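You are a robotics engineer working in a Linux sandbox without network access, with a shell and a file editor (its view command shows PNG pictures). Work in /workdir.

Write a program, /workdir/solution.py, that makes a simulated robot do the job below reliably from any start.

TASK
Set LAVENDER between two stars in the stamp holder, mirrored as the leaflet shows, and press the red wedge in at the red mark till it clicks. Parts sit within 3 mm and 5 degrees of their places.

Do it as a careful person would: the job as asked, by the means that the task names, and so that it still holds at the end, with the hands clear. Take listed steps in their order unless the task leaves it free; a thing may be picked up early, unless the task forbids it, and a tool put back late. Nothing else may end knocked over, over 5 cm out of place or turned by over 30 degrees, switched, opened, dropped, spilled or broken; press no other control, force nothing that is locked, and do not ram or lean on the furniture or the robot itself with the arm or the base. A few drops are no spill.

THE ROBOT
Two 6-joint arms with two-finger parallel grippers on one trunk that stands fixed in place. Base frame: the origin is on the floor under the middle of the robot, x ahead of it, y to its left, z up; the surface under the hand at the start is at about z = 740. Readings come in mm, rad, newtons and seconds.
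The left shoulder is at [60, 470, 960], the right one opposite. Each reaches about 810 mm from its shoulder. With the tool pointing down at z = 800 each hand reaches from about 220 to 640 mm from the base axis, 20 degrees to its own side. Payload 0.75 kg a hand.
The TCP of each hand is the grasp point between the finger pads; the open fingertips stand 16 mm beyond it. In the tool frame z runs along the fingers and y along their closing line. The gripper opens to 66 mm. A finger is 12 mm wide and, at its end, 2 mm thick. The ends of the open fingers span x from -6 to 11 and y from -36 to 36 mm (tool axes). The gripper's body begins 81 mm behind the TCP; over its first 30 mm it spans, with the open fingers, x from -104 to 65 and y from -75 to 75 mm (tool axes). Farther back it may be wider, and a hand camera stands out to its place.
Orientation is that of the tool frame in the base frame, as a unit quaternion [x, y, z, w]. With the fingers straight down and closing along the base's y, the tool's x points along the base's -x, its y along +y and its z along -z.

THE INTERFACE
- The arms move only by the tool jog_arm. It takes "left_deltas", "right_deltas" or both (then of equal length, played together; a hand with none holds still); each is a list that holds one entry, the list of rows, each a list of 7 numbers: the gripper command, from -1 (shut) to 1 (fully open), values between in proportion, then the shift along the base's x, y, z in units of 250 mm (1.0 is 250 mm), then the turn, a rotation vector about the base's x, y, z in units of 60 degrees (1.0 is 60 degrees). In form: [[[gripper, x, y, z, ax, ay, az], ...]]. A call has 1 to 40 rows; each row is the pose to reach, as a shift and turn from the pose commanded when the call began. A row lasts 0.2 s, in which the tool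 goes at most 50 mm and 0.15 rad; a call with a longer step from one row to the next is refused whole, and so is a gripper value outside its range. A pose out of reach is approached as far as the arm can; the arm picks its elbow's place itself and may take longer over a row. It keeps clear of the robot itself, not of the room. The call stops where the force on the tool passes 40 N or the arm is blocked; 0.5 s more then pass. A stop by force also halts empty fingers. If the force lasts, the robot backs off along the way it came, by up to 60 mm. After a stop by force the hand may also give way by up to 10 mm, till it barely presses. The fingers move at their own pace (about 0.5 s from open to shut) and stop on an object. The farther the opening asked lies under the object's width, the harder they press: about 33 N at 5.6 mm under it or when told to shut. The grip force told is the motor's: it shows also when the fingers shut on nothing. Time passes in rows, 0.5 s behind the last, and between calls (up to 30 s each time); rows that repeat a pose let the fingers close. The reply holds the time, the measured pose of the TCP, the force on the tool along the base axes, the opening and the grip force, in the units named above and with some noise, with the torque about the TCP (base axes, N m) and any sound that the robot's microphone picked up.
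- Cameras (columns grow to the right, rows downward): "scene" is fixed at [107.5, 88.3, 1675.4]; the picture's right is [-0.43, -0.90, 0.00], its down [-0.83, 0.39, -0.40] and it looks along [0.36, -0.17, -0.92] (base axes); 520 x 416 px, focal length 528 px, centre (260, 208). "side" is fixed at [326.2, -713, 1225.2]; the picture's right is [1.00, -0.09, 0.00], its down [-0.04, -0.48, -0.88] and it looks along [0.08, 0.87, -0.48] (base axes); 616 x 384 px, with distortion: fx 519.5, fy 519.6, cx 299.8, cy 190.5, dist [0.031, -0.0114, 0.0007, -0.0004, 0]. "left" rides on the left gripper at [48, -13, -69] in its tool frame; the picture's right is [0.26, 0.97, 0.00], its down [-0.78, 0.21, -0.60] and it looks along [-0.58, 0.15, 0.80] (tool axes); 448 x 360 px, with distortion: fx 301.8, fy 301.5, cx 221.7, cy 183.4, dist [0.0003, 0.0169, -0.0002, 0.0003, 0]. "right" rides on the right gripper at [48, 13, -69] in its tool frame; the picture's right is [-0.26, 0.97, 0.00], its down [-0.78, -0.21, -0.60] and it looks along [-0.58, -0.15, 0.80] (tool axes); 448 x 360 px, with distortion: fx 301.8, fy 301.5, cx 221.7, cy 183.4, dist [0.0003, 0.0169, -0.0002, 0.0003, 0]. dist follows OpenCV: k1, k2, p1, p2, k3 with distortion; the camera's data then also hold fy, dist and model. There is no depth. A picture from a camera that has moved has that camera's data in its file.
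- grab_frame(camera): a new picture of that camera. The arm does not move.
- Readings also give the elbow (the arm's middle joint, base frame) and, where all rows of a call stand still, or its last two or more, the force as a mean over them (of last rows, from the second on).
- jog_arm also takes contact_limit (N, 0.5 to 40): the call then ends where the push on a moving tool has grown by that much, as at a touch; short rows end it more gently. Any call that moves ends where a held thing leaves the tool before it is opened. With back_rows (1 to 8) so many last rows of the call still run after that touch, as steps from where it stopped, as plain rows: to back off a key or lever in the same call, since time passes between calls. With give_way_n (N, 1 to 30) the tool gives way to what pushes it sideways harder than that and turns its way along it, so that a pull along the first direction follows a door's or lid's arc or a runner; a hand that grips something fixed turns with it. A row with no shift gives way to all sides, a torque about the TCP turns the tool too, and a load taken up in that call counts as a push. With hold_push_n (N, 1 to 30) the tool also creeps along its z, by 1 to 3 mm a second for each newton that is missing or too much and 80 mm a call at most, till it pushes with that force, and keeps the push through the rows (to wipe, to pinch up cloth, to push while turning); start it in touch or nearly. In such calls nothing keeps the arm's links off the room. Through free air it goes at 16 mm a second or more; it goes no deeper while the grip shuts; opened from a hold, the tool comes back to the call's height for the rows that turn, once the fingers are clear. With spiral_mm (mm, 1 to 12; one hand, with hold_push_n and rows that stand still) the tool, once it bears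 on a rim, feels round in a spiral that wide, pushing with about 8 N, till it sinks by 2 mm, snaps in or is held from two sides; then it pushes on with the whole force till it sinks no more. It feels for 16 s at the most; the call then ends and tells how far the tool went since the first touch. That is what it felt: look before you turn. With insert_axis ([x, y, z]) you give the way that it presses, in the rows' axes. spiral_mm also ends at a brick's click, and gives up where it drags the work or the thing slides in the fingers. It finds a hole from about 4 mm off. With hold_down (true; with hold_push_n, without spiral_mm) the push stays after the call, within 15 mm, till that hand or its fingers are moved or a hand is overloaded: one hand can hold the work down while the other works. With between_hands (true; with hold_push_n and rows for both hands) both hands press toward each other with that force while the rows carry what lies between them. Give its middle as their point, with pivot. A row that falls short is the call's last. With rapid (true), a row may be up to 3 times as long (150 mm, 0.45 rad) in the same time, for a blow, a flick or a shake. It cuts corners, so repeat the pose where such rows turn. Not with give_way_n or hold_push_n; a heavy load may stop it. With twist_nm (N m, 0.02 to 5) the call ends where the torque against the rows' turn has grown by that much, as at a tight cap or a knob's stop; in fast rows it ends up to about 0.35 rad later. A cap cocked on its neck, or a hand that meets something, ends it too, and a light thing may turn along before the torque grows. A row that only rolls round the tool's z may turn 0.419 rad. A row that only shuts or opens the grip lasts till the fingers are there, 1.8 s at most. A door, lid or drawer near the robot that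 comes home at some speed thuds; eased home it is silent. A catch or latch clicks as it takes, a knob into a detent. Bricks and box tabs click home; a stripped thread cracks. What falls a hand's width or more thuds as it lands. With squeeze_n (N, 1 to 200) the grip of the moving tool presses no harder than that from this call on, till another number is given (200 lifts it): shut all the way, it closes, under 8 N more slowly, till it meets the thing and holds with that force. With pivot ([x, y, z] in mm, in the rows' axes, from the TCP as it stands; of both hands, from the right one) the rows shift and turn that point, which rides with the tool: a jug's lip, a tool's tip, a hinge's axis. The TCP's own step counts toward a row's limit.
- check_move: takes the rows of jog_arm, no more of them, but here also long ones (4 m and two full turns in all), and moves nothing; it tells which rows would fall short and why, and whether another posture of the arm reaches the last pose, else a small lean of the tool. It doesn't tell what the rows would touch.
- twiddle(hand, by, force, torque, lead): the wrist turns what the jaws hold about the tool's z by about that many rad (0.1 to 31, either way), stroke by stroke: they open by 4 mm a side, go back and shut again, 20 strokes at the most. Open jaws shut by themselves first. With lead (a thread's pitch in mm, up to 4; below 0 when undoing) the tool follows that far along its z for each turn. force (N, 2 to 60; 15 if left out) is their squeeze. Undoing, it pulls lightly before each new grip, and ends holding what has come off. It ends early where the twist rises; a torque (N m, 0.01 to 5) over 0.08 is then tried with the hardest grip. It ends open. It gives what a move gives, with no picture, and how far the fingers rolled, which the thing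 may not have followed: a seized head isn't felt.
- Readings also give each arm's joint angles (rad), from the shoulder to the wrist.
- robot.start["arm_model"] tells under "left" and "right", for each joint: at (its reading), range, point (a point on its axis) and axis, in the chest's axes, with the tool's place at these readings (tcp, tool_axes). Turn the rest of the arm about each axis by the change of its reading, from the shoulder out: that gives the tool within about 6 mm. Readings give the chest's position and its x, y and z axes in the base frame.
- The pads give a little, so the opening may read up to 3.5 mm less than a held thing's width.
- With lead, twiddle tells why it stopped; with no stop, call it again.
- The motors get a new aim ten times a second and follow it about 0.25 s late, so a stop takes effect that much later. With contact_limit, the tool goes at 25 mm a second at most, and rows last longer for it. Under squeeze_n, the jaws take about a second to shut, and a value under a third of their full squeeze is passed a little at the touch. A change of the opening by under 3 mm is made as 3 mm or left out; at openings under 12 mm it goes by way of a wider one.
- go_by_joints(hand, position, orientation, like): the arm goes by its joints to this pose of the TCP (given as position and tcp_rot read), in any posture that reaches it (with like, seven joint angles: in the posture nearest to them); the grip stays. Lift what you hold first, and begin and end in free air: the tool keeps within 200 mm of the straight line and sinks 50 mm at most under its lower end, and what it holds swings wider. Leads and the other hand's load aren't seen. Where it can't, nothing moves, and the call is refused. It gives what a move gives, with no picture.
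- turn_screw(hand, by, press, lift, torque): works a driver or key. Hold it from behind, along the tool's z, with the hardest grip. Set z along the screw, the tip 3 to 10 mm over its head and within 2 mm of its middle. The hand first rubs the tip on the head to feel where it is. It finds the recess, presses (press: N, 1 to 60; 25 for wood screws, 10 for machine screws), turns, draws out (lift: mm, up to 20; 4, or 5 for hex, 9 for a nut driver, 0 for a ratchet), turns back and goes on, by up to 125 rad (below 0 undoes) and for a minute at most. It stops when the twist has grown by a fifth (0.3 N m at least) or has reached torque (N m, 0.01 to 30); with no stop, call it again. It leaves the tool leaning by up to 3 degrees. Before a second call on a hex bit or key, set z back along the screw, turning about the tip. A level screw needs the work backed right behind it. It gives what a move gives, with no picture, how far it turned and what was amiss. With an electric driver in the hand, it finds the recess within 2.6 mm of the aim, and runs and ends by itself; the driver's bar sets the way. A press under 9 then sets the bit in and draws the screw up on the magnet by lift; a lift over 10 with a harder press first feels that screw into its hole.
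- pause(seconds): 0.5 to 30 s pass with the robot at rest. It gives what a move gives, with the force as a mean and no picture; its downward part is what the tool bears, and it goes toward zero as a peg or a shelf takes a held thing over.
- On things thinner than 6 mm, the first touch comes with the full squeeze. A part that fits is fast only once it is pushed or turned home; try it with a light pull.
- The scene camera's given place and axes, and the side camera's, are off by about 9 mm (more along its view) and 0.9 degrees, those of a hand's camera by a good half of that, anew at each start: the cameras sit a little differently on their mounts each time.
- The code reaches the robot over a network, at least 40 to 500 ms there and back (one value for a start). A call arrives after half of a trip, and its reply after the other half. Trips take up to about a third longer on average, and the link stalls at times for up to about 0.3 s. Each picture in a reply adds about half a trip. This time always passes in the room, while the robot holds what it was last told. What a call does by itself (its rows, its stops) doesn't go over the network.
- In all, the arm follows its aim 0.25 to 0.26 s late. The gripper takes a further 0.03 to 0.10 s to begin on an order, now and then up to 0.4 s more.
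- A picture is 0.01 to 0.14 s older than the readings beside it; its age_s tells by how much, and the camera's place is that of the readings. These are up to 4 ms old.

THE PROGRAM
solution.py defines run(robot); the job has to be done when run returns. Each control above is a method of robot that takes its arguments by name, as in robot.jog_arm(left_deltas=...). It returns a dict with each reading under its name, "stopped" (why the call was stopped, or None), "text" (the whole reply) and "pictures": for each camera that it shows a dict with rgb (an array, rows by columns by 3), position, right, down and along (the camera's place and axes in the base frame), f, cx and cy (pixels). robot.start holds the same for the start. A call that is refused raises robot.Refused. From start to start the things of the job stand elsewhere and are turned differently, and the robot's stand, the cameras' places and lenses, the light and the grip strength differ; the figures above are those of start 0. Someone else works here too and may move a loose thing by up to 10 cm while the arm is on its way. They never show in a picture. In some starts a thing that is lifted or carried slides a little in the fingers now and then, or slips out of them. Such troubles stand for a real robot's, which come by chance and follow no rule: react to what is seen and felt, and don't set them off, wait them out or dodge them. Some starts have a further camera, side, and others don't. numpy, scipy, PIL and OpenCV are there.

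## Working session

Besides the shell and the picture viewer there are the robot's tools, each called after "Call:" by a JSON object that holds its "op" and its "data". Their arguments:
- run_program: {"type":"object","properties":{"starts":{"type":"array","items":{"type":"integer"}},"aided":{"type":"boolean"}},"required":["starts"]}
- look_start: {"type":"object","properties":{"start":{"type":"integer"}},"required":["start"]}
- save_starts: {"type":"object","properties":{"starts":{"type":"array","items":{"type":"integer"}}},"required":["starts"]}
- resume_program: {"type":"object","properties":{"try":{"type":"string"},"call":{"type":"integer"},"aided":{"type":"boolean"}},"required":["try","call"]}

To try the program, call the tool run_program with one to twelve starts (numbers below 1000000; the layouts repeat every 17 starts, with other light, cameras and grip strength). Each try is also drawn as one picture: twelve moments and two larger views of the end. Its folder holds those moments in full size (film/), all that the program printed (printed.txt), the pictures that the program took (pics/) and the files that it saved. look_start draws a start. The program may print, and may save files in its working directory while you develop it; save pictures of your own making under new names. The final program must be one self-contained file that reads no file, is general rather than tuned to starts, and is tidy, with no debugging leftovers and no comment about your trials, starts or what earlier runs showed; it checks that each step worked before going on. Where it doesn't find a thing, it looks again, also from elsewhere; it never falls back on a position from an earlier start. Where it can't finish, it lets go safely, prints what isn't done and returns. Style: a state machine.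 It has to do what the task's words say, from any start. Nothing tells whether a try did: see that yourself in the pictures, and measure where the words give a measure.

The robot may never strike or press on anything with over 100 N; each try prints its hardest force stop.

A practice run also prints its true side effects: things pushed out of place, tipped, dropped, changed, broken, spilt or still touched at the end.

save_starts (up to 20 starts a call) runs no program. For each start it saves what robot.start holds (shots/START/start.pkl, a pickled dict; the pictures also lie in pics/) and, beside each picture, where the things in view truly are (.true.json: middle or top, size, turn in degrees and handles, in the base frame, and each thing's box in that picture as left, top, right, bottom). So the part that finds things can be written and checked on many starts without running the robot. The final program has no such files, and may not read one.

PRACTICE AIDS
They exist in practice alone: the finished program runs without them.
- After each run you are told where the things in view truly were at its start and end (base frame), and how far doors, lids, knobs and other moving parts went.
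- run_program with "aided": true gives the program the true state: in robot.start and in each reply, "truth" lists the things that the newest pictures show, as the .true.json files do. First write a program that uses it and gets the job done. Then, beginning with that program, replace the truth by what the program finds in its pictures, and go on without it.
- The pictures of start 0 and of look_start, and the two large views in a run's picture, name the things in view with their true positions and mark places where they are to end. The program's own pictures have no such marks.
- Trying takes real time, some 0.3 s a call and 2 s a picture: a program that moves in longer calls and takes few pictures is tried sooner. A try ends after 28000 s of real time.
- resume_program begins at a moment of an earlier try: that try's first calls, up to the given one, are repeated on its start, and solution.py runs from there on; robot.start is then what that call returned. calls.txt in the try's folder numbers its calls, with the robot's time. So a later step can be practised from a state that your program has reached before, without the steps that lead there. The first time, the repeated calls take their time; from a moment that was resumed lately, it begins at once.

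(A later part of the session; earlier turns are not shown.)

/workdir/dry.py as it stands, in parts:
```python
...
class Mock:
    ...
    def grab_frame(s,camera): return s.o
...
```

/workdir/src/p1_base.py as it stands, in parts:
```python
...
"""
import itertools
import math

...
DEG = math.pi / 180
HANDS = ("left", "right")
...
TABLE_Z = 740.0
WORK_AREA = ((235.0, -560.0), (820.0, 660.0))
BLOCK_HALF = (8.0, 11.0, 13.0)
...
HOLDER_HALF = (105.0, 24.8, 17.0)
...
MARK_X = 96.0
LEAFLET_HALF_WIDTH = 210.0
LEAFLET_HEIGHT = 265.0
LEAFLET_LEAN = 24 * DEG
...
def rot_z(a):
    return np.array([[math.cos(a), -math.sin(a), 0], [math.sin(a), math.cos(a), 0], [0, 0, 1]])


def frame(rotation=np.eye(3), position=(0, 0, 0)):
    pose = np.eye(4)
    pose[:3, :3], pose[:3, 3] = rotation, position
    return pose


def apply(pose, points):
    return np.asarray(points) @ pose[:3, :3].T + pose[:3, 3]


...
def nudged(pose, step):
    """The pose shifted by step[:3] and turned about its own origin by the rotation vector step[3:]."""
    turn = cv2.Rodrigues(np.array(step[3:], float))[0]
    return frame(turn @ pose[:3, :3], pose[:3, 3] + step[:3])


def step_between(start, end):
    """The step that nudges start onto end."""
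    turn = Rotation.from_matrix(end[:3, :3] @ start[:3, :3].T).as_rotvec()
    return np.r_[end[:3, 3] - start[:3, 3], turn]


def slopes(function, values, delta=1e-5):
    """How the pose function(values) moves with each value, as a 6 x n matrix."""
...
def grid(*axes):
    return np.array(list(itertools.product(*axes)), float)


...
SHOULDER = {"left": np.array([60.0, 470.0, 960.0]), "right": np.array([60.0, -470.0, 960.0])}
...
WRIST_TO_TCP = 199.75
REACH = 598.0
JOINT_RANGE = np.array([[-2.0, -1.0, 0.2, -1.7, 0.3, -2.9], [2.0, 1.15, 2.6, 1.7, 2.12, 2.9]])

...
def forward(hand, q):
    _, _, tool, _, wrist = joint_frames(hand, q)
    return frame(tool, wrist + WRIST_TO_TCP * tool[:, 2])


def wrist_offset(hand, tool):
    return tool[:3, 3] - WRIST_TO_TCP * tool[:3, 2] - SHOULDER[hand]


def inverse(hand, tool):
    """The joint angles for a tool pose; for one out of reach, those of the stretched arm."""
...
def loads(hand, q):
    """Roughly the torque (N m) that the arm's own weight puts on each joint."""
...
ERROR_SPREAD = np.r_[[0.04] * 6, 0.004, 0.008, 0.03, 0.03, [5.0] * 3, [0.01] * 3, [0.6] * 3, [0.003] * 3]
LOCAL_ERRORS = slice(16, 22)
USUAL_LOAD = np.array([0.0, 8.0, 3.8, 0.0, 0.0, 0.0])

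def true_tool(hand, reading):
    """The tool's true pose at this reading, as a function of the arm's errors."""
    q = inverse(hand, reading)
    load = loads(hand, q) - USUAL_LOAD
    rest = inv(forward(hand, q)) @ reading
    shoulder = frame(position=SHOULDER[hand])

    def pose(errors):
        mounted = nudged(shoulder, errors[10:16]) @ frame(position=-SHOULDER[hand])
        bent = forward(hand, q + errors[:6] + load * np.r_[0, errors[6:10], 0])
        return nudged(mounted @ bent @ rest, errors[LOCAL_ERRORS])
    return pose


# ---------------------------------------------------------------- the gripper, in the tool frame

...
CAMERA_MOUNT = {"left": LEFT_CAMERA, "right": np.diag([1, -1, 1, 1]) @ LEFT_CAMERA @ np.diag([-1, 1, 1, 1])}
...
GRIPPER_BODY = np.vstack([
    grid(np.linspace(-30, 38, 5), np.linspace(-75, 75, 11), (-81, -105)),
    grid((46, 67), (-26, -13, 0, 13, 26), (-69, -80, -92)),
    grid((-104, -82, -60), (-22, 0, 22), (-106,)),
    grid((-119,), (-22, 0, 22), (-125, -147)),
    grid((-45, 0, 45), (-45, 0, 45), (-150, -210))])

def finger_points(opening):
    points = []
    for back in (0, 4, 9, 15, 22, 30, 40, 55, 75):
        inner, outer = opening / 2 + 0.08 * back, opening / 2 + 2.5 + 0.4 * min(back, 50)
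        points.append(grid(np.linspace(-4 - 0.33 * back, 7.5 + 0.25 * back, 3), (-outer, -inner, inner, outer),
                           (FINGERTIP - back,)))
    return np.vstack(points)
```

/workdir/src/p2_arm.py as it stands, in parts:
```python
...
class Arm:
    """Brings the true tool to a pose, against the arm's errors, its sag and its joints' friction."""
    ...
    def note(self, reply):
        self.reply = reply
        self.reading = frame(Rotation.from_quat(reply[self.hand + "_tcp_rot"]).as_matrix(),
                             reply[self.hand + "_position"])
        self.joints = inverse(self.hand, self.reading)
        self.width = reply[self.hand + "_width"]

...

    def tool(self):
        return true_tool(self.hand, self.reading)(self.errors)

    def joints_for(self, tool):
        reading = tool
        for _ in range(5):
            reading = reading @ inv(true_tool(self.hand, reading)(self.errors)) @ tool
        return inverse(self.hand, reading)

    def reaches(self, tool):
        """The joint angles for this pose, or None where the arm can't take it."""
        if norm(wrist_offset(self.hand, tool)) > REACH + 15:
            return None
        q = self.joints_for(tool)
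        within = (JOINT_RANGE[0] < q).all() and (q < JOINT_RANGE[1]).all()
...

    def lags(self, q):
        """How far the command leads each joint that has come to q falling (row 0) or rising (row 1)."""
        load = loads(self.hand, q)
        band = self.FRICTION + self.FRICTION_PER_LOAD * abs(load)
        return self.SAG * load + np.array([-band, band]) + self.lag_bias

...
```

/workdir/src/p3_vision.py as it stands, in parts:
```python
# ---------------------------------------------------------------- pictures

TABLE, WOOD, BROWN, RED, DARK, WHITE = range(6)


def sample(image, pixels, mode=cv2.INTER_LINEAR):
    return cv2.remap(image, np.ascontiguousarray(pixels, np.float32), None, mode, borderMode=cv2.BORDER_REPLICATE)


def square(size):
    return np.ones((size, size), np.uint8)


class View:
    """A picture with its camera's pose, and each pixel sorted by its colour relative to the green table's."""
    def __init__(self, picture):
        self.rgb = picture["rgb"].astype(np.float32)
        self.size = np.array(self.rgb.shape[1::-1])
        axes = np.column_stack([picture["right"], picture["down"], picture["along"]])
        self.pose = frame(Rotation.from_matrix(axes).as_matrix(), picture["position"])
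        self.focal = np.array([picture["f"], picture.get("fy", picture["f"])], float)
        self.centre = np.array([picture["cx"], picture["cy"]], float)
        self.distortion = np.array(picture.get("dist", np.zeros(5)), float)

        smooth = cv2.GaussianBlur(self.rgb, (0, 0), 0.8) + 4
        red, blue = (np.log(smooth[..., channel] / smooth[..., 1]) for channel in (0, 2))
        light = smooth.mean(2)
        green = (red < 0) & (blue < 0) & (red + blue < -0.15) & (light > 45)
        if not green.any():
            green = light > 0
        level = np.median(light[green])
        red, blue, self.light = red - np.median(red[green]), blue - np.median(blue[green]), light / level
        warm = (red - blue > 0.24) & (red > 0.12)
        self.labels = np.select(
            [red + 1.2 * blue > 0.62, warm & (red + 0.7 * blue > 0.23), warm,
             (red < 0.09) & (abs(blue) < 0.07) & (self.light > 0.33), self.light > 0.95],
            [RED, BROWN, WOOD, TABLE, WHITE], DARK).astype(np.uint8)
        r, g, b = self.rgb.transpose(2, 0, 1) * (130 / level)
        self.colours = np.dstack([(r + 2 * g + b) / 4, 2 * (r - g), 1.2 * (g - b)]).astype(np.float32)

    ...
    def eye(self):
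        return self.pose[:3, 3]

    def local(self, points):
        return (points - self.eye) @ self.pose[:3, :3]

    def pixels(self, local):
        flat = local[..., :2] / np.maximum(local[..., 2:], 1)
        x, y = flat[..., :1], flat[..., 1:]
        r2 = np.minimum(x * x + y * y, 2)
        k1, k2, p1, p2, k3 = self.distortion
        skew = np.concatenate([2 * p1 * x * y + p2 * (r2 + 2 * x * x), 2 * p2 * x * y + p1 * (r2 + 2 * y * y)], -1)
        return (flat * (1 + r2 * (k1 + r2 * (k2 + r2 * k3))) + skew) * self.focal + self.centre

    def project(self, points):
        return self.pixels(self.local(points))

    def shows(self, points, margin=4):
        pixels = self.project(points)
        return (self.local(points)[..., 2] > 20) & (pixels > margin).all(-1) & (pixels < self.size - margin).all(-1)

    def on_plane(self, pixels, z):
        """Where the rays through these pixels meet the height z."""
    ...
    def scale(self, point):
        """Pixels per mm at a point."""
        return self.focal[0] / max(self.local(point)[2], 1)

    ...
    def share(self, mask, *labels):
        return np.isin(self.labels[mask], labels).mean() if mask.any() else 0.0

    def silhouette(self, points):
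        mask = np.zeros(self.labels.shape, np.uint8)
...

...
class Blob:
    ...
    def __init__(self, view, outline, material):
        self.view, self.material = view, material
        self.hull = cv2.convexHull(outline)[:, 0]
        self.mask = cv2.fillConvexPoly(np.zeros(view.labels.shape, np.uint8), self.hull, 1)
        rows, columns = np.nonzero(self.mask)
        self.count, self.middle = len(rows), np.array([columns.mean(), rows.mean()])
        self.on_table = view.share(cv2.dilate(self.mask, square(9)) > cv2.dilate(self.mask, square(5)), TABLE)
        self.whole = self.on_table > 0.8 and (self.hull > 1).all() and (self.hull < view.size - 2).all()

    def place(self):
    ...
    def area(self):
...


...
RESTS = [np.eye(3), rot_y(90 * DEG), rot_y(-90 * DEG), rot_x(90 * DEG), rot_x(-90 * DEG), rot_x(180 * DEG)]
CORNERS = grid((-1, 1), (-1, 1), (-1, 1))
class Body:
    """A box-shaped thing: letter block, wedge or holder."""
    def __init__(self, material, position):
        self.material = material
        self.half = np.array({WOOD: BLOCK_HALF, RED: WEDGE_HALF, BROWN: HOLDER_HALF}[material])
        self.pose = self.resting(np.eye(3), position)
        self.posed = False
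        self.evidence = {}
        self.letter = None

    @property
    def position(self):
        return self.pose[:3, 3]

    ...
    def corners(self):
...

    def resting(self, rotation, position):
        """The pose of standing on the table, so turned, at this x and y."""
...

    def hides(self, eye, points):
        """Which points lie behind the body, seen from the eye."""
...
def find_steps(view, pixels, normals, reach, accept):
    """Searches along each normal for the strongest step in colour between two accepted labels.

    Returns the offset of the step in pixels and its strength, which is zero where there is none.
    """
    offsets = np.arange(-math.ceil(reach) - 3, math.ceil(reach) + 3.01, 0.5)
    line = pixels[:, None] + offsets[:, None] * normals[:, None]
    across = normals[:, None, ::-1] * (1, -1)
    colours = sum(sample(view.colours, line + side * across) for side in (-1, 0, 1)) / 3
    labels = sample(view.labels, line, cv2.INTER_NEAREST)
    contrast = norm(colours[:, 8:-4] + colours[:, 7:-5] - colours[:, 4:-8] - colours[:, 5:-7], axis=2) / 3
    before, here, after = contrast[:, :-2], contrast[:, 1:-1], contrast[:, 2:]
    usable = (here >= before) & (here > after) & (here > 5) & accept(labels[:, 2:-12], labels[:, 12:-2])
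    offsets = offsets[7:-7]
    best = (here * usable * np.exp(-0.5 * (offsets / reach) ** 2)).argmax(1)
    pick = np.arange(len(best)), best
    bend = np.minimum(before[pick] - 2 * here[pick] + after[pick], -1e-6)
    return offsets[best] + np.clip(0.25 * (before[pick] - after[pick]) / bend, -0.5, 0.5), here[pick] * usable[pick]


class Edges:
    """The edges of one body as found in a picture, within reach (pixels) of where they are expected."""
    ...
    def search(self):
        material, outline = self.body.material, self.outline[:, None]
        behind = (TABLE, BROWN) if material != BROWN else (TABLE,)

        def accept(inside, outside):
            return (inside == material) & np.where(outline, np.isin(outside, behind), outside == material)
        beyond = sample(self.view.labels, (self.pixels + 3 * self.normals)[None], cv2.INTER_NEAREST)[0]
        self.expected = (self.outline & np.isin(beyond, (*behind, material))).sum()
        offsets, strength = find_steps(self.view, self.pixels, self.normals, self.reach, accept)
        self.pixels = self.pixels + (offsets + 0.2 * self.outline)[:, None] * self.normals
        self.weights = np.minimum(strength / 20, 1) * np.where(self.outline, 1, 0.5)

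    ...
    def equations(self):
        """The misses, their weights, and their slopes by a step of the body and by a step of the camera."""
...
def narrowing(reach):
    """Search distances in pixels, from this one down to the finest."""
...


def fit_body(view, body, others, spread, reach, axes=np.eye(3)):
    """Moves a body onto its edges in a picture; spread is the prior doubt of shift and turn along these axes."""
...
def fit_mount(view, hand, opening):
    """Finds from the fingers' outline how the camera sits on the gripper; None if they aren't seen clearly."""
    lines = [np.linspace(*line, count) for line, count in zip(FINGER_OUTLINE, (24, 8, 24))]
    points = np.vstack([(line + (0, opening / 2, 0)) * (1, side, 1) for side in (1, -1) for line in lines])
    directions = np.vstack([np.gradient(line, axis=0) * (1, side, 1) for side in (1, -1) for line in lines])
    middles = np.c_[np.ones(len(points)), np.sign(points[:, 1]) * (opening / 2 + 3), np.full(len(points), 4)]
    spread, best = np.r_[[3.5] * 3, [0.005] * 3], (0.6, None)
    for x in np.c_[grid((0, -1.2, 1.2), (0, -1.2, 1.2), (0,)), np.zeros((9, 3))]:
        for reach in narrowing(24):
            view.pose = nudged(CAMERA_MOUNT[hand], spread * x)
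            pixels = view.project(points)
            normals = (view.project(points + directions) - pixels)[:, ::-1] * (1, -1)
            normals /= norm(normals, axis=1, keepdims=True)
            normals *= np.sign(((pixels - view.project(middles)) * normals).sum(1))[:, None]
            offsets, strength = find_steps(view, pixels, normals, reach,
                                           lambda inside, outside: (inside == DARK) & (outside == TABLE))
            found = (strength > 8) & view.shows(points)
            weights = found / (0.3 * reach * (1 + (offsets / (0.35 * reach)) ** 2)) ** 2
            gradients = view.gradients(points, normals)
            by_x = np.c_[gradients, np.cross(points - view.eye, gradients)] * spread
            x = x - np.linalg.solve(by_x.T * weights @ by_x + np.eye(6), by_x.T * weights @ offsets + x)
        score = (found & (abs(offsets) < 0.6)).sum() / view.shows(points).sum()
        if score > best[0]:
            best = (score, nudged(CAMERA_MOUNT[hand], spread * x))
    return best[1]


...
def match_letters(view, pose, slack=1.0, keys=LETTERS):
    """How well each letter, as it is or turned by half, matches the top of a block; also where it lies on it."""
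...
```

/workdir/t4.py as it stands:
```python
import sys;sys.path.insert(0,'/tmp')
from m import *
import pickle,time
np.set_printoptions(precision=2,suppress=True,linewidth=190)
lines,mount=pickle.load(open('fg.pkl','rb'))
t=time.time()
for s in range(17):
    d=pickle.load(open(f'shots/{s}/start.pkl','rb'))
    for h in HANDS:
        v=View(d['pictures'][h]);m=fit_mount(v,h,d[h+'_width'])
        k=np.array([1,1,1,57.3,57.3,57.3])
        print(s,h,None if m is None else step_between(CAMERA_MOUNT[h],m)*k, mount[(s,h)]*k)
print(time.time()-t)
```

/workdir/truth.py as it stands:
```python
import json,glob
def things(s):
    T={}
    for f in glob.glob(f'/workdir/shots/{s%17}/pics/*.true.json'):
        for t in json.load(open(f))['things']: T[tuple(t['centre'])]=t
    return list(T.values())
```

View /workdir/v/a.png

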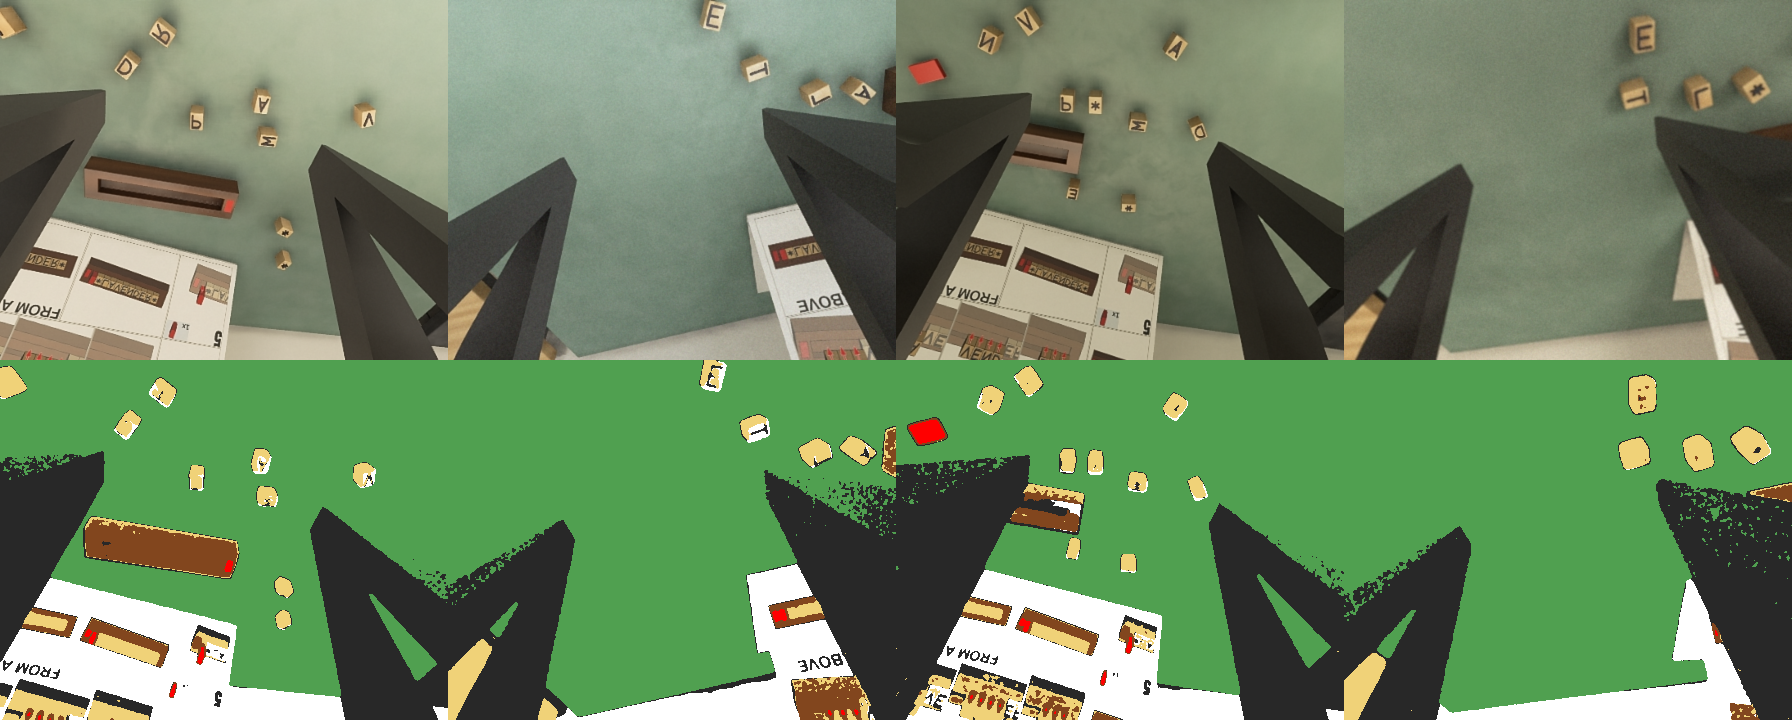

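```bash
cd /workdir/src && python3 - <<'E'
import re
def sub(f,a,b):
    s=open(f).read(); assert s.count(a)==1,(f,a,s.count(a)); open(f,'w').write(s.replace(a,b))
s=open('p1_base.py').read()
i=s.index('def true_tool');j=s.index('# ---------------------------------------------------------------- the gripper')
s=s[:i]+'''def joint_errors(hand, q, errors):
    return errors[:6] + (loads(hand, q) - USUAL_LOAD) * np.r_[0, errors[6:10], 0]


def shoulder_error(hand, errors):
    return nudged(frame(position=SHOULDER[hand]), errors[10:16]) @ frame(position=-SHOULDER[hand])


def true_tool(hand, q, errors):
    """Where the tool truly is when the joints read q."""
    bent = forward(hand, q + joint_errors(hand, q, errors))
    return nudged(shoulder_error(hand, errors) @ bent, errors[LOCAL_ERRORS])


def joint_readings(hand, tool, errors):
    """What the joints read when the tool truly has this pose."""
    q = bent = inverse(hand, inv(shoulder_error(hand, errors)) @ nudged(tool, -errors[LOCAL_ERRORS]))
    for _ in range(2):
        q = bent - joint_errors(hand, q, errors)
    return q


'''+s[j:]
s=s.replace('REACH = 598.0\nJOINT_RANGE = np.array([[-2.0, -1.0, 0.2,','REACH = 600.0\nJOINT_RANGE = np.array([[-2.0, -1.0, 0.42,')
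open('p1_base.py','w').write(s)
s=open('p2_arm.py').read()
i=s.index('    def tool(self)');j=s.index('    def lags')
s=s[:i]+'''    def tool(self):
        return true_tool(self.hand, self.joints, self.errors)

    def joints_for(self, tool):
        return joint_readings(self.hand, tool, self.errors)

    def reaches(self, tool):
        """The joint angles for this pose, or None where the arm can't take it."""
        if norm(wrist_offset(self.hand, tool) - self.errors[10:13]) > REACH:
            return None
        q = self.joints_for(tool)
        return q if (JOINT_RANGE[0] < q).all() and (q < JOINT_RANGE[1]).all() else None

'''+s[j:]
s=s.replace('''        self.reading = frame(Rotation.from_quat(reply[self.hand + "_tcp_rot"]).as_matrix(),
                             reply[self.hand + "_position"])
        self.joints = inverse(self.hand, self.reading)
''','''        turn = Rotation.from_quat(reply[self.hand + "_tcp_rot"]).as_matrix()
        self.joints = inverse(self.hand, frame(turn, reply[self.hand + "_position"]))
''')
s=s.rstrip('\n')+'''

    def picture(self):
        """A picture of the hand's camera, taken at rest, with the fingers masked."""
        self.rest()
        view = View(self.robot.grab_frame(camera=self.hand)["pictures"][self.hand])
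        self.joints = inverse(self.hand, view.pose @ inv(CAMERA_MOUNT[self.hand]))
        view.pose = self.mount
        points = finger_points(self.width)
        for side in (1, -1):
            view.covered |= view.silhouette(points[points[:, 1] * side >= 0])
        view.pose = self.tool() @ self.mount
        return view


'''
open('p2_arm.py','w').write(s)
f='p3_vision.py'
sub(f,'''TABLE, WOOD, BROWN, RED, DARK, WHITE = range(6)
''','''TABLE, WOOD, BROWN, RED, DARK, WHITE = range(6)
# What a material may look like, in shade or in glare.
LOOKS = {WOOD: (WOOD, WHITE), RED: (RED,), BROWN: (BROWN, WOOD, RED, DARK, WHITE)}
''')
sub(f,'warm = (red - blue > 0.24) & (red > 0.12)','warm = (red - blue > np.where(self.light > 1.05, 0.17, 0.24)) & (red > 0.12)')
sub(f,'''        r, g, b = self.rgb''','''        self.covered = np.zeros_like(self.labels)
        r, g, b = self.rgb''')
sub(f,'''        return (self.local(points)[..., 2] > 20) & (pixels > margin).all(-1) & (pixels < self.size - margin).all(-1)''',
'''        inside = (self.local(points)[:, 2] > 20) & (pixels > margin).all(1) & (pixels < self.size - margin).all(1)
        return inside & (sample(self.covered, pixels[None], cv2.INTER_NEAREST)[0] == 0)''')
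sub(f,'''        self.on_table = view.share(cv2.dilate(self.mask, square(9)) > cv2.dilate(self.mask, square(5)), TABLE)
        self.whole = self.on_table > 0.8 and (self.hull > 1).all() and (self.hull < view.size - 2).all()
''','''        near = cv2.dilate(self.mask, square(5))
        self.on_table = view.share(cv2.dilate(self.mask, square(9)) > near, TABLE)
        self.whole = (self.on_table > 0.8 and not (near & view.covered).any()
                      and (self.hull > 1).all() and (self.hull < view.size - 2).all())
''')
sub(f,'''        material, outline = self.body.material, self.outline[:, None]
        behind = (TABLE, BROWN) if material != BROWN else (TABLE,)

        def accept(inside, outside):
            return (inside == material) & np.where(outline, np.isin(outside, behind), outside == material)
        beyond = sample(self.view.labels, (self.pixels + 3 * self.normals)[None], cv2.INTER_NEAREST)[0]
        self.expected = (self.outline & np.isin(beyond, (*behind, material))).sum()
        offsets, strength = find_steps(self.view, self.pixels, self.normals, self.reach, accept)
''','''        looks = LOOKS[self.body.material]
        behind = (TABLE,) if self.body.material == BROWN else (TABLE, BROWN)

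        def accept(inside, outside):
            beyond = np.where(self.outline[:, None], np.isin(outside, behind), np.isin(outside, looks))
            return np.isin(inside, looks) & beyond
        background = sample(self.view.labels, (self.pixels + 3 * self.normals)[None], cv2.INTER_NEAREST)[0]
        self.expected = (self.outline & np.isin(background, (*behind, self.body.material))).sum()
        offsets, strength = find_steps(self.view, self.pixels, self.normals, self.reach, accept)
''')
sub(f,'''    offsets = offsets[7:-7]
''','''    usable &= sample(view.covered, line, cv2.INTER_NEAREST)[:, 7:-7] == 0
    offsets = offsets[7:-7]
''')
sub(f,'''    spread, best = np.r_[[3.5] * 3, [0.005] * 3], (0.6, None)
''','''    spread, best = np.r_[[3.5] * 3, [0.005] * 3], (0.6, None)
    view.labels, view.covered = np.where(view.light < 0.68, DARK, TABLE).astype(np.uint8), 0 * view.covered
''')
E
cat > p4_world.py <<'E'
# ---------------------------------------------------------------- the map

ARM_STATES = len(ERROR_SPREAD)
PIXEL_AXES = np.eye(2)


def middle_equations(view, body, blob):
    """Like Edges.equations, for the middle of a blob."""
    point = np.tile(body.position, (2, 1))
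    gradients = view.gradients(point, PIXEL_AXES)
    weights = np.full(2, (1 + 1.5 * view.scale(body.position)) ** -2)
    return (view.project(body.position) - blob.middle, weights, np.c_[gradients, np.zeros((2, 3))],
            -np.c_[gradients, np.cross(point - view.eye, gradients)])


def overlap(view, body, blob):
    """Intersection over union of a body's outline and a blob."""
    hull = cv2.convexHull(view.project(body.corners()).astype(np.float32))
    seen = (blob.hull + 0.5 * np.sign(blob.hull - blob.middle)).astype(np.float32)
    seen = cv2.convexHull(seen)
    common = cv2.intersectConvexConvex(hull, seen)[0]
    return common / (cv2.contourArea(hull) + cv2.contourArea(seen) - common)


def find_pose(view, body, blob, others):
    """Finds on which side a small thing rests and how it is turned."""
    trials = []
    for favour, rest in ((0.04, RESTS[0]), (0, RESTS[1]), (0, RESTS[3])):
        place = view.on_plane(blob.middle, body.resting(rest, (0, 0))[2, 3])[0]
        guesses = []
        for yaw in range(0, 180, 10):
            body.pose = body.resting(rot_z(yaw * DEG) @ rest, place)
            guesses.append((overlap(view, body, blob), body.pose))
        body.pose = max(guesses, key=lambda guess: guess[0])[1]
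        support = fit_body(view, body, others, (3, 3, 0.5, 0.01, 0.01, 0.2), 2.5 * view.scale(place) + 1)
        trials.append((0.5 * support + overlap(view, body, blob) + favour, support, body.pose, rest))
    _, support, pose, rest = max(trials, key=lambda trial: trial[0])
    turn = pose[:3, :3] @ rest.T
    body.pose = body.resting(rot_z(math.atan2(turn[1, 0], turn[0, 0])) @ rest, pose[:3, 3])
    body.posed = support > 0.5


def read_block(view, body, others):
    """Finds out on which end of a block its letter is and, if that is the top, reads it."""
    towards = apply(inv(body.pose), view.eye)
    end = math.copysign(1, towards[2])
    facing = (abs(towards[2]) - BLOCK_HALF[2]) / norm(towards)
    face = apply(body.pose, grid(np.linspace(-6, 6, 13), np.linspace(-9, 9, 19), (end * BLOCK_HALF[2],)))
    sharpness = min(view.scale(body.position) * facing, 2.0)
    if (facing < 0.3 or sharpness < 0.55 or not view.shows(face).all()
            or any(other.hides(view.eye, face).any() for other in others if other is not body)):
        return
    dark, bright = np.percentile(sample(view.rgb[..., 0], view.project(face)[None]), (8, 85))
    if sharpness > body.letter_end_seen:
        body.letter_end_seen = sharpness
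        if (dark < 0.68 * bright) != (end > 0):
            body.pose = body.resting(body.pose[:3, :3] @ RESTS[5], body.position)
    if not body.upright or sharpness < 0.75:
        return
    (best, (letter, turned)), (second, _) = sorted((score, key) for key, (score, _)
                                                   in match_letters(view, body.pose).items())[:-3:-1]
    certainty = (best - second) * sharpness * (best > 0.68)
    if certainty > max(0.04, 0.6 * body.certainty):
        body.letter, body.certainty = letter, certainty
        body.pose = body.pose @ frame(rot_z(math.pi * turned))


def find_leaflet(view):
    """The leaflet's foot as a frame, x into the leaflet: the nearest long edge between table and white paper."""
    paper = cv2.morphologyEx((view.labels == WHITE).astype(np.uint8), cv2.MORPH_OPEN, square(3))
    table = cv2.morphologyEx((view.labels == TABLE).astype(np.uint8), cv2.MORPH_OPEN, square(5))
    rim = cv2.dilate(paper, square(3)) & cv2.dilate(table, square(5)) & (1 - paper)
    points = view.on_plane(np.argwhere(rim)[:, ::-1], TABLE_Z)[:, :2]
    points = points[(points[:, 0] > WORK_AREA[0][0]) & (norm(points, axis=1) < 1300)]
    lines = []
    for yaw in np.arange(-45, 45.1, 1) * DEG:
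        depth, side = (points @ rot_z(yaw)[:2, :2]).T
        for foot in np.arange(350, 900, 3):
            bins = np.unique(np.round(side[abs(depth - foot) < 3] / 10)) * 10
            if len(bins) > 25:
                within = abs(bins - bins[:, None] - LEAFLET_HALF_WIDTH) <= LEAFLET_HALF_WIDTH
                lines.append((within.sum(1).max(), foot, yaw, bins[within[within.sum(1).argmax()]]))
    lines = [line for line in lines if line[0] > 25]
    if not lines:
        return None
    poses = [(count, frame(rot_z(yaw), rot_z(yaw) @ (foot, (bins[0] + bins[-1]) / 2, TABLE_Z)))
             for count, foot, yaw, bins in lines]
    return max(poses, key=lambda entry: entry[0] - entry[1][0, 3] / 8)[1]


def find_holder(view):
    """The holder's pose from a picture that shows all of it, x towards the red mark."""
    for blob in sorted(view.blobs(BROWN), key=lambda blob: -blob.count):
        outline = view.on_plane(blob.hull, TABLE_Z + 1.4 * HOLDER_HALF[2])[:, :2]
        middle, sides, angle = cv2.minAreaRect(outline.astype(np.float32))
        if not (175 < max(sides) < 250 and 30 < min(sides) < 85 and blob.on_table > 0.35):
            continue
        poses = [frame(rot_z((angle + 90 * (sides[1] > sides[0]) + turn) * DEG), (*middle, TABLE_Z + HOLDER_HALF[2]))
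                 for turn in (0, 180)]
        mark = grid((MARK_X - 14, MARK_X + 14), (-14, 14), (HOLDER_HALF[2],))
        reds = [view.share(view.silhouette(apply(pose, mark)) > 0, RED) for pose in poses]
        if max(reds) > 2 * min(reds) + 0.03:
            return poses[np.argmax(reds)]
    return None


class World:
    """The things and the arms' errors, with their joint covariance."""

    def __init__(self, robot):
        self.robot = robot
        self.errors = np.zeros((len(HANDS), ARM_STATES))
        self.arms = {hand: Arm(robot, hand, errors) for hand, errors in zip(HANDS, self.errors)}
        self.last_posture = {hand: np.zeros(6) for hand in HANDS}
        self.covariance = np.diag(np.tile(ERROR_SPREAD, len(HANDS)) ** 2)
        self.bodies = []
        self.holder = self.leaflet = None
        self.row = []
        self.held = None

    # -- bookkeeping

    def states(self, thing):
        if isinstance(thing, Arm):
            return HANDS.index(thing.hand) * ARM_STATES + np.arange(ARM_STATES)
        return self.errors.size + 3 * self.bodies.index(thing) + np.arange(3)

    def add(self, body, doubt, turn_doubt=0.3):
        self.bodies.append(body)
        self.covariance = np.pad(self.covariance, (0, 3))
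        self.doubt(body, doubt, turn_doubt)

    def doubt(self, body, doubt, turn_doubt):
        self.covariance[self.states(body), self.states(body)] += np.square([doubt, doubt, turn_doubt])

    def remove(self, body):
        states = self.states(body)
        self.covariance = np.delete(np.delete(self.covariance, states, 0), states, 1)
        self.bodies.remove(body)
        if body is self.holder:
            self.holder = None

    def loose(self):
        return [body for body in self.bodies if body is not self.holder]

    def everything(self):
        """All bodies, with those in the holder and in a hand brought up to date."""
        carried = [(body, self.holder.pose) for body in self.row if self.holder]
        if self.held:
            carried.append((self.held, self.held.arm.tool()))
        for body, carrier in carried:
            body.pose = carrier @ body.seat
        return self.bodies + [body for body, _ in carried]

    def shift(self, step):
        self.errors += step[:self.errors.size].reshape(self.errors.shape)
        for body, (x, y, yaw) in zip(self.bodies, step[self.errors.size:].reshape(-1, 3)):
            body.pose = nudged(body.pose, (x, y, 0, 0, 0, yaw))

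    # -- the scene camera

    def scan(self):
        """Compares the map with a picture of the scene camera, and adds and drops things to suit it."""
        view = View(self.robot.grab_frame(camera="scene")["pictures"]["scene"])
        if self.leaflet is None:
            self.leaflet = find_leaflet(view)
        blobs = [blob for material in (WOOD, RED) for blob in view.blobs(material)
                 if blob.on_table > 0.5 and blob.area() < 2600]
        self.align_scene(view, blobs)
        pose = find_holder(view)
        if self.holder and pose is not None:
            step = step_between(self.holder.pose, pose)
            if norm(step[:3]) > 9 or abs(step[5]) > 5 * DEG:
                self.remove(self.holder)
        if not self.holder and pose is not None:
            self.holder = Body(BROWN, pose[:3, 3])
            self.holder.pose, self.holder.posed = pose, True
            self.add(self.holder, 5, 2.5 * DEG)
        for body in self.loose():
            if view.shows(body.corners()).all() and view.share(view.silhouette(body.corners()) > 0, TABLE) > 0.65:
                self.remove(body)
        self.discover(view, blobs, 4)

    def align_scene(self, view, blobs):
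        """Corrects the scene camera's pose by the things that the hand cameras have placed."""
        start, x, spread = view.pose, np.zeros(6), np.r_[[9.0] * 3, [DEG] * 3]
        for limit in (20, 12, 8):
            rows = [middle_equations(view, body, blob) for body in self.loose() for blob in blobs
                    if body.posed and blob.material == body.material and norm(blob.place() - body.position) < limit]
            if rows:
                misses, weights, _, by_camera = map(np.concatenate, zip(*rows))
                by_x = by_camera * spread
                x -= np.linalg.solve(by_x.T * weights @ by_x + np.eye(6), by_x.T * weights @ misses + x)
                view.pose = nudged(start, spread * x)

    def discover(self, view, blobs, doubt):
        """Adds a thing for each blob that no known thing explains. Tells whether there was one."""
        known = np.zeros_like(view.labels)
        for body in self.everything():
            if view.local(body.corners())[:, 2].min() > 5:
                known |= view.silhouette(body.corners())
        fresh = [blob for blob in blobs if (blob.mask & known).sum() < 0.3 * blob.count
                 and (self.leaflet is None or self.leaflet_distances(blob.place()[None])[0] > 5)]
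        for blob in fresh:
            self.add(Body(blob.material, blob.place()), doubt)
        return bool(fresh)

    # -- the hand cameras

    def look(self, arm):
        """Takes a picture with a hand's camera and brings the map up to date with it."""
        view = arm.picture()
        self.loosen(arm)
        if self.held and self.held.arm is arm:
            self.measure_held(view)
        blobs = [blob for material in (WOOD, RED) for blob in view.blobs(material)
                 if blob.whole and 250 < blob.area() < 1500]
        for last in (False, False, True):
            total, covariance, edges = self.adjust(arm, view, blobs)
            upset = self.drop_doubtful(view, edges)
            if last or not upset:
                self.apply_doubts(upset, covariance)
                break
            self.shift(-total)
            self.apply_doubts(upset, self.covariance)
            view.pose = arm.tool() @ arm.mount
        if self.discover(view, blobs, 4):
            _, self.covariance, edges = self.adjust(arm, view, blobs)
        for body in self.loose():
            if body.posed and body.material == WOOD:
                read_block(view, body, self.everything())
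        view.supports = {found.body: found.support() for found in edges if found.expected >= 8}
        return view

    def loosen(self, arm):
        """The local part of an arm's errors fades as the arm leaves the posture of its last picture."""
        kept = 0.97 * math.exp(-norm((arm.joints - self.last_posture[arm.hand]) / 0.6) ** 2)
        self.last_posture[arm.hand] = arm.joints
        states = self.states(arm)[LOCAL_ERRORS]
        arm.errors[LOCAL_ERRORS] *= kept
        self.covariance[states] *= kept
        self.covariance[:, states] *= kept
        self.covariance[states, states] += (1 - kept ** 2) * ERROR_SPREAD[LOCAL_ERRORS] ** 2

    def place_camera(self, arm, view):
        """Sets the view's pose from the arm's errors; returns how it moves with them."""
        def camera(errors):
            return true_tool(arm.hand, arm.joints, errors) @ arm.mount
        view.pose = camera(arm.errors)
        return slopes(camera, arm.errors)

    def by_state(self, arm, by_errors, body, equations):
        _, _, by_body, by_camera = equations
        slope = np.zeros((len(by_body), len(self.covariance)))
        slope[:, self.states(arm)] = by_camera @ by_errors
        slope[:, self.states(body)] = by_body[:, [0, 1, 5]]
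        return slope

    def pair_up(self, arm, view, blobs):
        """The set of pairs of thing and blob that agrees best with the map, grown from every likely first pair."""
        by_errors = self.place_camera(arm, view)
        bodies = [body for body in self.loose() if view.local(body.position)[2] > 40
                  and (abs(view.project(body.position) - view.centre) < view.size).all()]
        if not bodies or not blobs:
            return []
        rows = [middle_equations(view, body, blobs[0]) for body in bodies]
        slope = np.vstack([self.by_state(arm, by_errors, body, row) for body, row in zip(bodies, rows)])
        prior = slope @ self.covariance @ slope.T + np.diag(1 / np.concatenate([row[1] for row in rows]))
        middles = np.array([blob.middle for blob in blobs])
        alike = np.array([[body.material == blob.material for blob in blobs] for body in bodies])
        index = np.arange(2 * len(bodies)).reshape(-1, 2)

        def distances(expected, spread):
            misses = middles - expected[index][:, None]
            return np.einsum("ija,iab,ijb->ij", misses, inv(spread[index[:, :, None], index[:, None]]), misses)

        start = view.project(np.array([body.position for body in bodies])).ravel()
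        best = (0, [])
        for seed in np.argwhere(alike & (distances(start, prior) < 12)):
            expected, spread, free, pairs, score = start, prior, alike.copy(), [], 0
            i, j = seed
            while True:
                costs = np.where(free, distances(expected, spread), np.inf)
                if pairs:
                    i, j = np.unravel_index(costs.argmin(), costs.shape)
                if costs[i, j] > 12:
                    break
                gain = spread[:, index[i]] @ inv(spread[np.ix_(index[i], index[i])])
                expected = expected + gain @ (middles[j] - expected[index[i]])
                spread = spread - gain @ spread[index[i]] + 1e-6 * np.eye(len(spread))
                free[i], free[:, j] = False, False
                pairs.append((bodies[i], blobs[j]))
                score += 14 - costs[i, j]
            best = max(best, (score, pairs), key=lambda entry: entry[0])
        return best[1]

    def adjust(self, arm, view, blobs):
        """Fits the state to a picture: first to the blobs' middles, then to ever closer edges."""
        pairs = self.pair_up(arm, view, blobs)
        prior, total = inv(self.covariance), np.zeros(len(self.covariance))

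        def improve(edges):
            by_errors = self.place_camera(arm, view)
            information, pull = prior.copy(), prior @ total
            for body, rows in ([(body, middle_equations(view, body, blob)) for body, blob in pairs]
                               + [(found.body, found.equations()) for found in edges]):
                slope = self.by_state(arm, by_errors, body, rows)
                information += slope.T * rows[1] @ slope
                pull += slope.T * rows[1] @ rows[0]
            step = -np.linalg.solve(information, pull)
            self.shift(step)
            total[:] += step
            return inv(information), self.place_camera(arm, view)

        improve([])
        covariance, by_errors = improve([])
        for body, blob in pairs:
            if not body.posed and view.scale(body.position) > 0.95:
                before = body.position.copy()
                find_pose(view, body, blob, [other for other in self.everything() if other.posed])
                total[self.states(body)[:2]] += (body.position - before)[:2]
        reaches = {}
        for body in self.bodies:
            near = view.local(body.corners())[:, 2]
            if body.posed and 50 < near.max() and near.min() < 420:
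                edges = Edges(view, body, self.everything(), 2)
                if len(edges.points) > 5:
                    slope = self.by_state(arm, by_errors, body, edges.equations())
                    doubt = np.sqrt(np.percentile((slope @ covariance * slope).sum(1), 80))
                    reaches[body] = min(2 + 3 * doubt, 22 if body is self.holder else 6 * view.scale(body.position))
        edges = []
        for turn in range(len(narrowing(max([2, *reaches.values()])))):
            others = self.everything()
            edges = [Edges(view, body, others, max(2.0, reach * 0.6 ** turn)) for body, reach in reaches.items()]
            improve(edges)
            covariance, _ = improve(edges)
        return total, (covariance + covariance.T) / 2, edges

    def drop_doubtful(self, view, edges):
        """The things that the picture doesn't show where the map has them, each with whether it is gone outright."""
        upset = {found.body: False for found in edges if found.expected >= 14 and found.support() < 0.4}
        for body in self.loose():
            if view.shows(body.corners(), 8).sum() >= 6 and view.scale(body.position) > 0.7:
                inner = apply(body.pose, CORNERS * (body.half * 0.7 if body.posed else 12))
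                if view.share(view.silhouette(inner) > view.covered, TABLE) > (0.6 if body.posed else 0.9):
                    upset[body] = True
        return upset

    def apply_doubts(self, upset, covariance):
        self.covariance = covariance
        for body, gone in upset.items():
            if gone:
                self.remove(body)
            elif body is self.holder:
                self.doubt(body, 5, 3 * DEG)
            else:
                self.doubt(body, 5, 0.3)
                body.forget()

    def measure_held(self, view):
        """Finds how the held thing sits between the fingers."""
        body, tool = self.held, self.held.arm.tool()
        view.pose = tool @ body.arm.mount
        start, trials = tool @ body.seat, []
        for spread, reach in (((1.5, 0.4, 1.5, 0.015, 0.05, 0.015), 7), ((5, 0.5, 5, 0.02, 0.25, 0.02), 26)):
            body.pose = start
            trials.append((fit_body(view, body, [], spread, reach, tool[:3, :3]), body.pose))
            if trials[0][0] > 0.85:
                break
        body.support, body.pose = max(trials, key=lambda trial: trial[0])
        if body.support > 0.5:
            body.seat = inv(tool) @ body.pose

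    # -- room to move

    def leaflet_distances(self, points):
        depth, side, height = apply(inv(self.leaflet), points).T
        before = height * math.sin(LEAFLET_LEAN) - depth * math.cos(LEAFLET_LEAN)
        return np.max([before, abs(side) - LEAFLET_HALF_WIDTH, height - LEAFLET_HEIGHT], 0)

    def room(self, points, obstacles):
        """The least distance of these points from the table, the leaflet and these bodies."""
        least = points[:, 2].min() - TABLE_Z
        if self.leaflet is not None:
            least = min(least, self.leaflet_distances(points).min() - 6)
        low = points[points[:, 2] < TABLE_Z + 100]
        for body in obstacles if len(low) else ():
            if norm(low[:, :2] - body.position[:2], axis=1).min() < norm(body.half) + 50:
                least = min(least, body.distances(low).min())
        return min(least, 45.0)

    def clearance(self, tool, opening, handled=None):
        """The room round the gripper; the fingers may touch the handled thing and pass along the row."""
        others = [body for body in self.everything() if body is not self.held and body is not handled]
        beside = [body for body in others if handled is None or body not in self.row]
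        return min(self.room(apply(tool, finger_points(opening)), beside),
                   self.room(apply(tool, GRIPPER_BODY), others) - 7)


E
python3 - <<'E'
def sub(f,a,b):
    s=open(f).read(); assert s.count(a)==1,(f,a,s.count(a)); open(f,'w').write(s.replace(a,b))
sub('p3_vision.py','''        self.posed = False
        self.evidence = {}
        self.letter = None
''','''        self.arm = self.seat = None
        self.forget()

    def forget(self):
        self.posed, self.letter, self.certainty, self.letter_end_seen = False, None, 0.0, 0.0
''')
sub('p1_base.py','def finger_points(opening):\n','@functools.lru_cache\ndef finger_points(opening):\n')
sub('p1_base.py','import itertools\n','import functools\nimport itertools\n')
E
cd .. && cat src/p1_base.py src/p2_arm.py src/p3_vision.py src/p4_world.py > /tmp/m.py && python3 t4.py | awk '{print}' | grep -c None; cat > t6.py <<'E'
import sys;sys.path.insert(0,'/tmp')
from m import *
import pickle,time
from truth import things
for s in range(17):
    d=pickle.load(open(f'shots/{s}/start.pkl','rb'));v=View(d['pictures']['scene'])
    t=time.time();l=find_leaflet(v);h=find_holder(v)
    T={t['name']:t for t in things(s)}
    f=lambda p:None if p is None else (np.round(p[:2,3]).tolist(),round(math.degrees(math.atan2(p[1,0],p[0,0]))))
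    print(s,f(l),f(h),T['stamp holder']['centre'],T['stamp holder']['yaw'],round(time.time()-t,1))
E
python3 t6.py
```

```text
0
0 ([670.0, -15.0], 3) None [530.0, 2.0, 757.0] -80.0 0.2
1 ([731.0, 210.0], -8) None [612.0, 276.0, 757.0] 91.0 0.2
2 ([680.0, 68.0], 4) ([505.0, 89.0], -93) [509.0, 70.0, 757.0] -93.0 0.2
3 ([645.0, 46.0], 5) None [533.0, 24.0, 757.0] -85.0 0.2
4 ([665.0, 35.0], -3) ([521.0, 89.0], -89) [524.0, 100.0, 757.0] -89.0 0.2
5 ([344.0, 404.0], 37) ([540.0, 120.0], -90) [530.0, 130.0, 757.0] -90.0 0.2
6 ([686.0, 208.0], -7) ([527.0, 122.0], -88) [521.0, 127.0, 757.0] -87.0 0.2
7 ([662.0, -25.0], -3) ([502.0, 108.0], -91) [518.0, 110.0, 757.0] -90.0 0.2
8 ([675.0, 123.0], -4) ([513.0, 142.0], -88) [514.0, 112.0, 757.0] -88.0 0.2
9 ([674.0, 107.0], -8) None [541.0, 51.0, 757.0] -86.0 0.2
10 ([651.0, 162.0], -7) ([528.0, 191.0], -89) [530.0, 180.0, 757.0] -90.0 0.2
11 ([421.0, 341.0], 39) None [475.0, 94.0, 757.0] 1.0 0.2
12 ([677.0, 156.0], -9) None [554.0, 61.0, 757.0] 89.0 0.2
13 ([683.0, 169.0], -6) None [517.0, 173.0, 757.0] -92.0 0.2
14 ([704.0, 159.0], 4) ([537.0, 130.0], -90) [530.0, 130.0, 757.0] -90.0 0.2
15 ([519.0, 370.0], 40) ([589.0, -124.0], -101) [589.0, -107.0, 757.0] -101.0 0.2
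16 ([680.0, 43.0], 7) ([535.0, 128.0], -85) [536.0, 136.0, 757.0] -84.0 0.2
```

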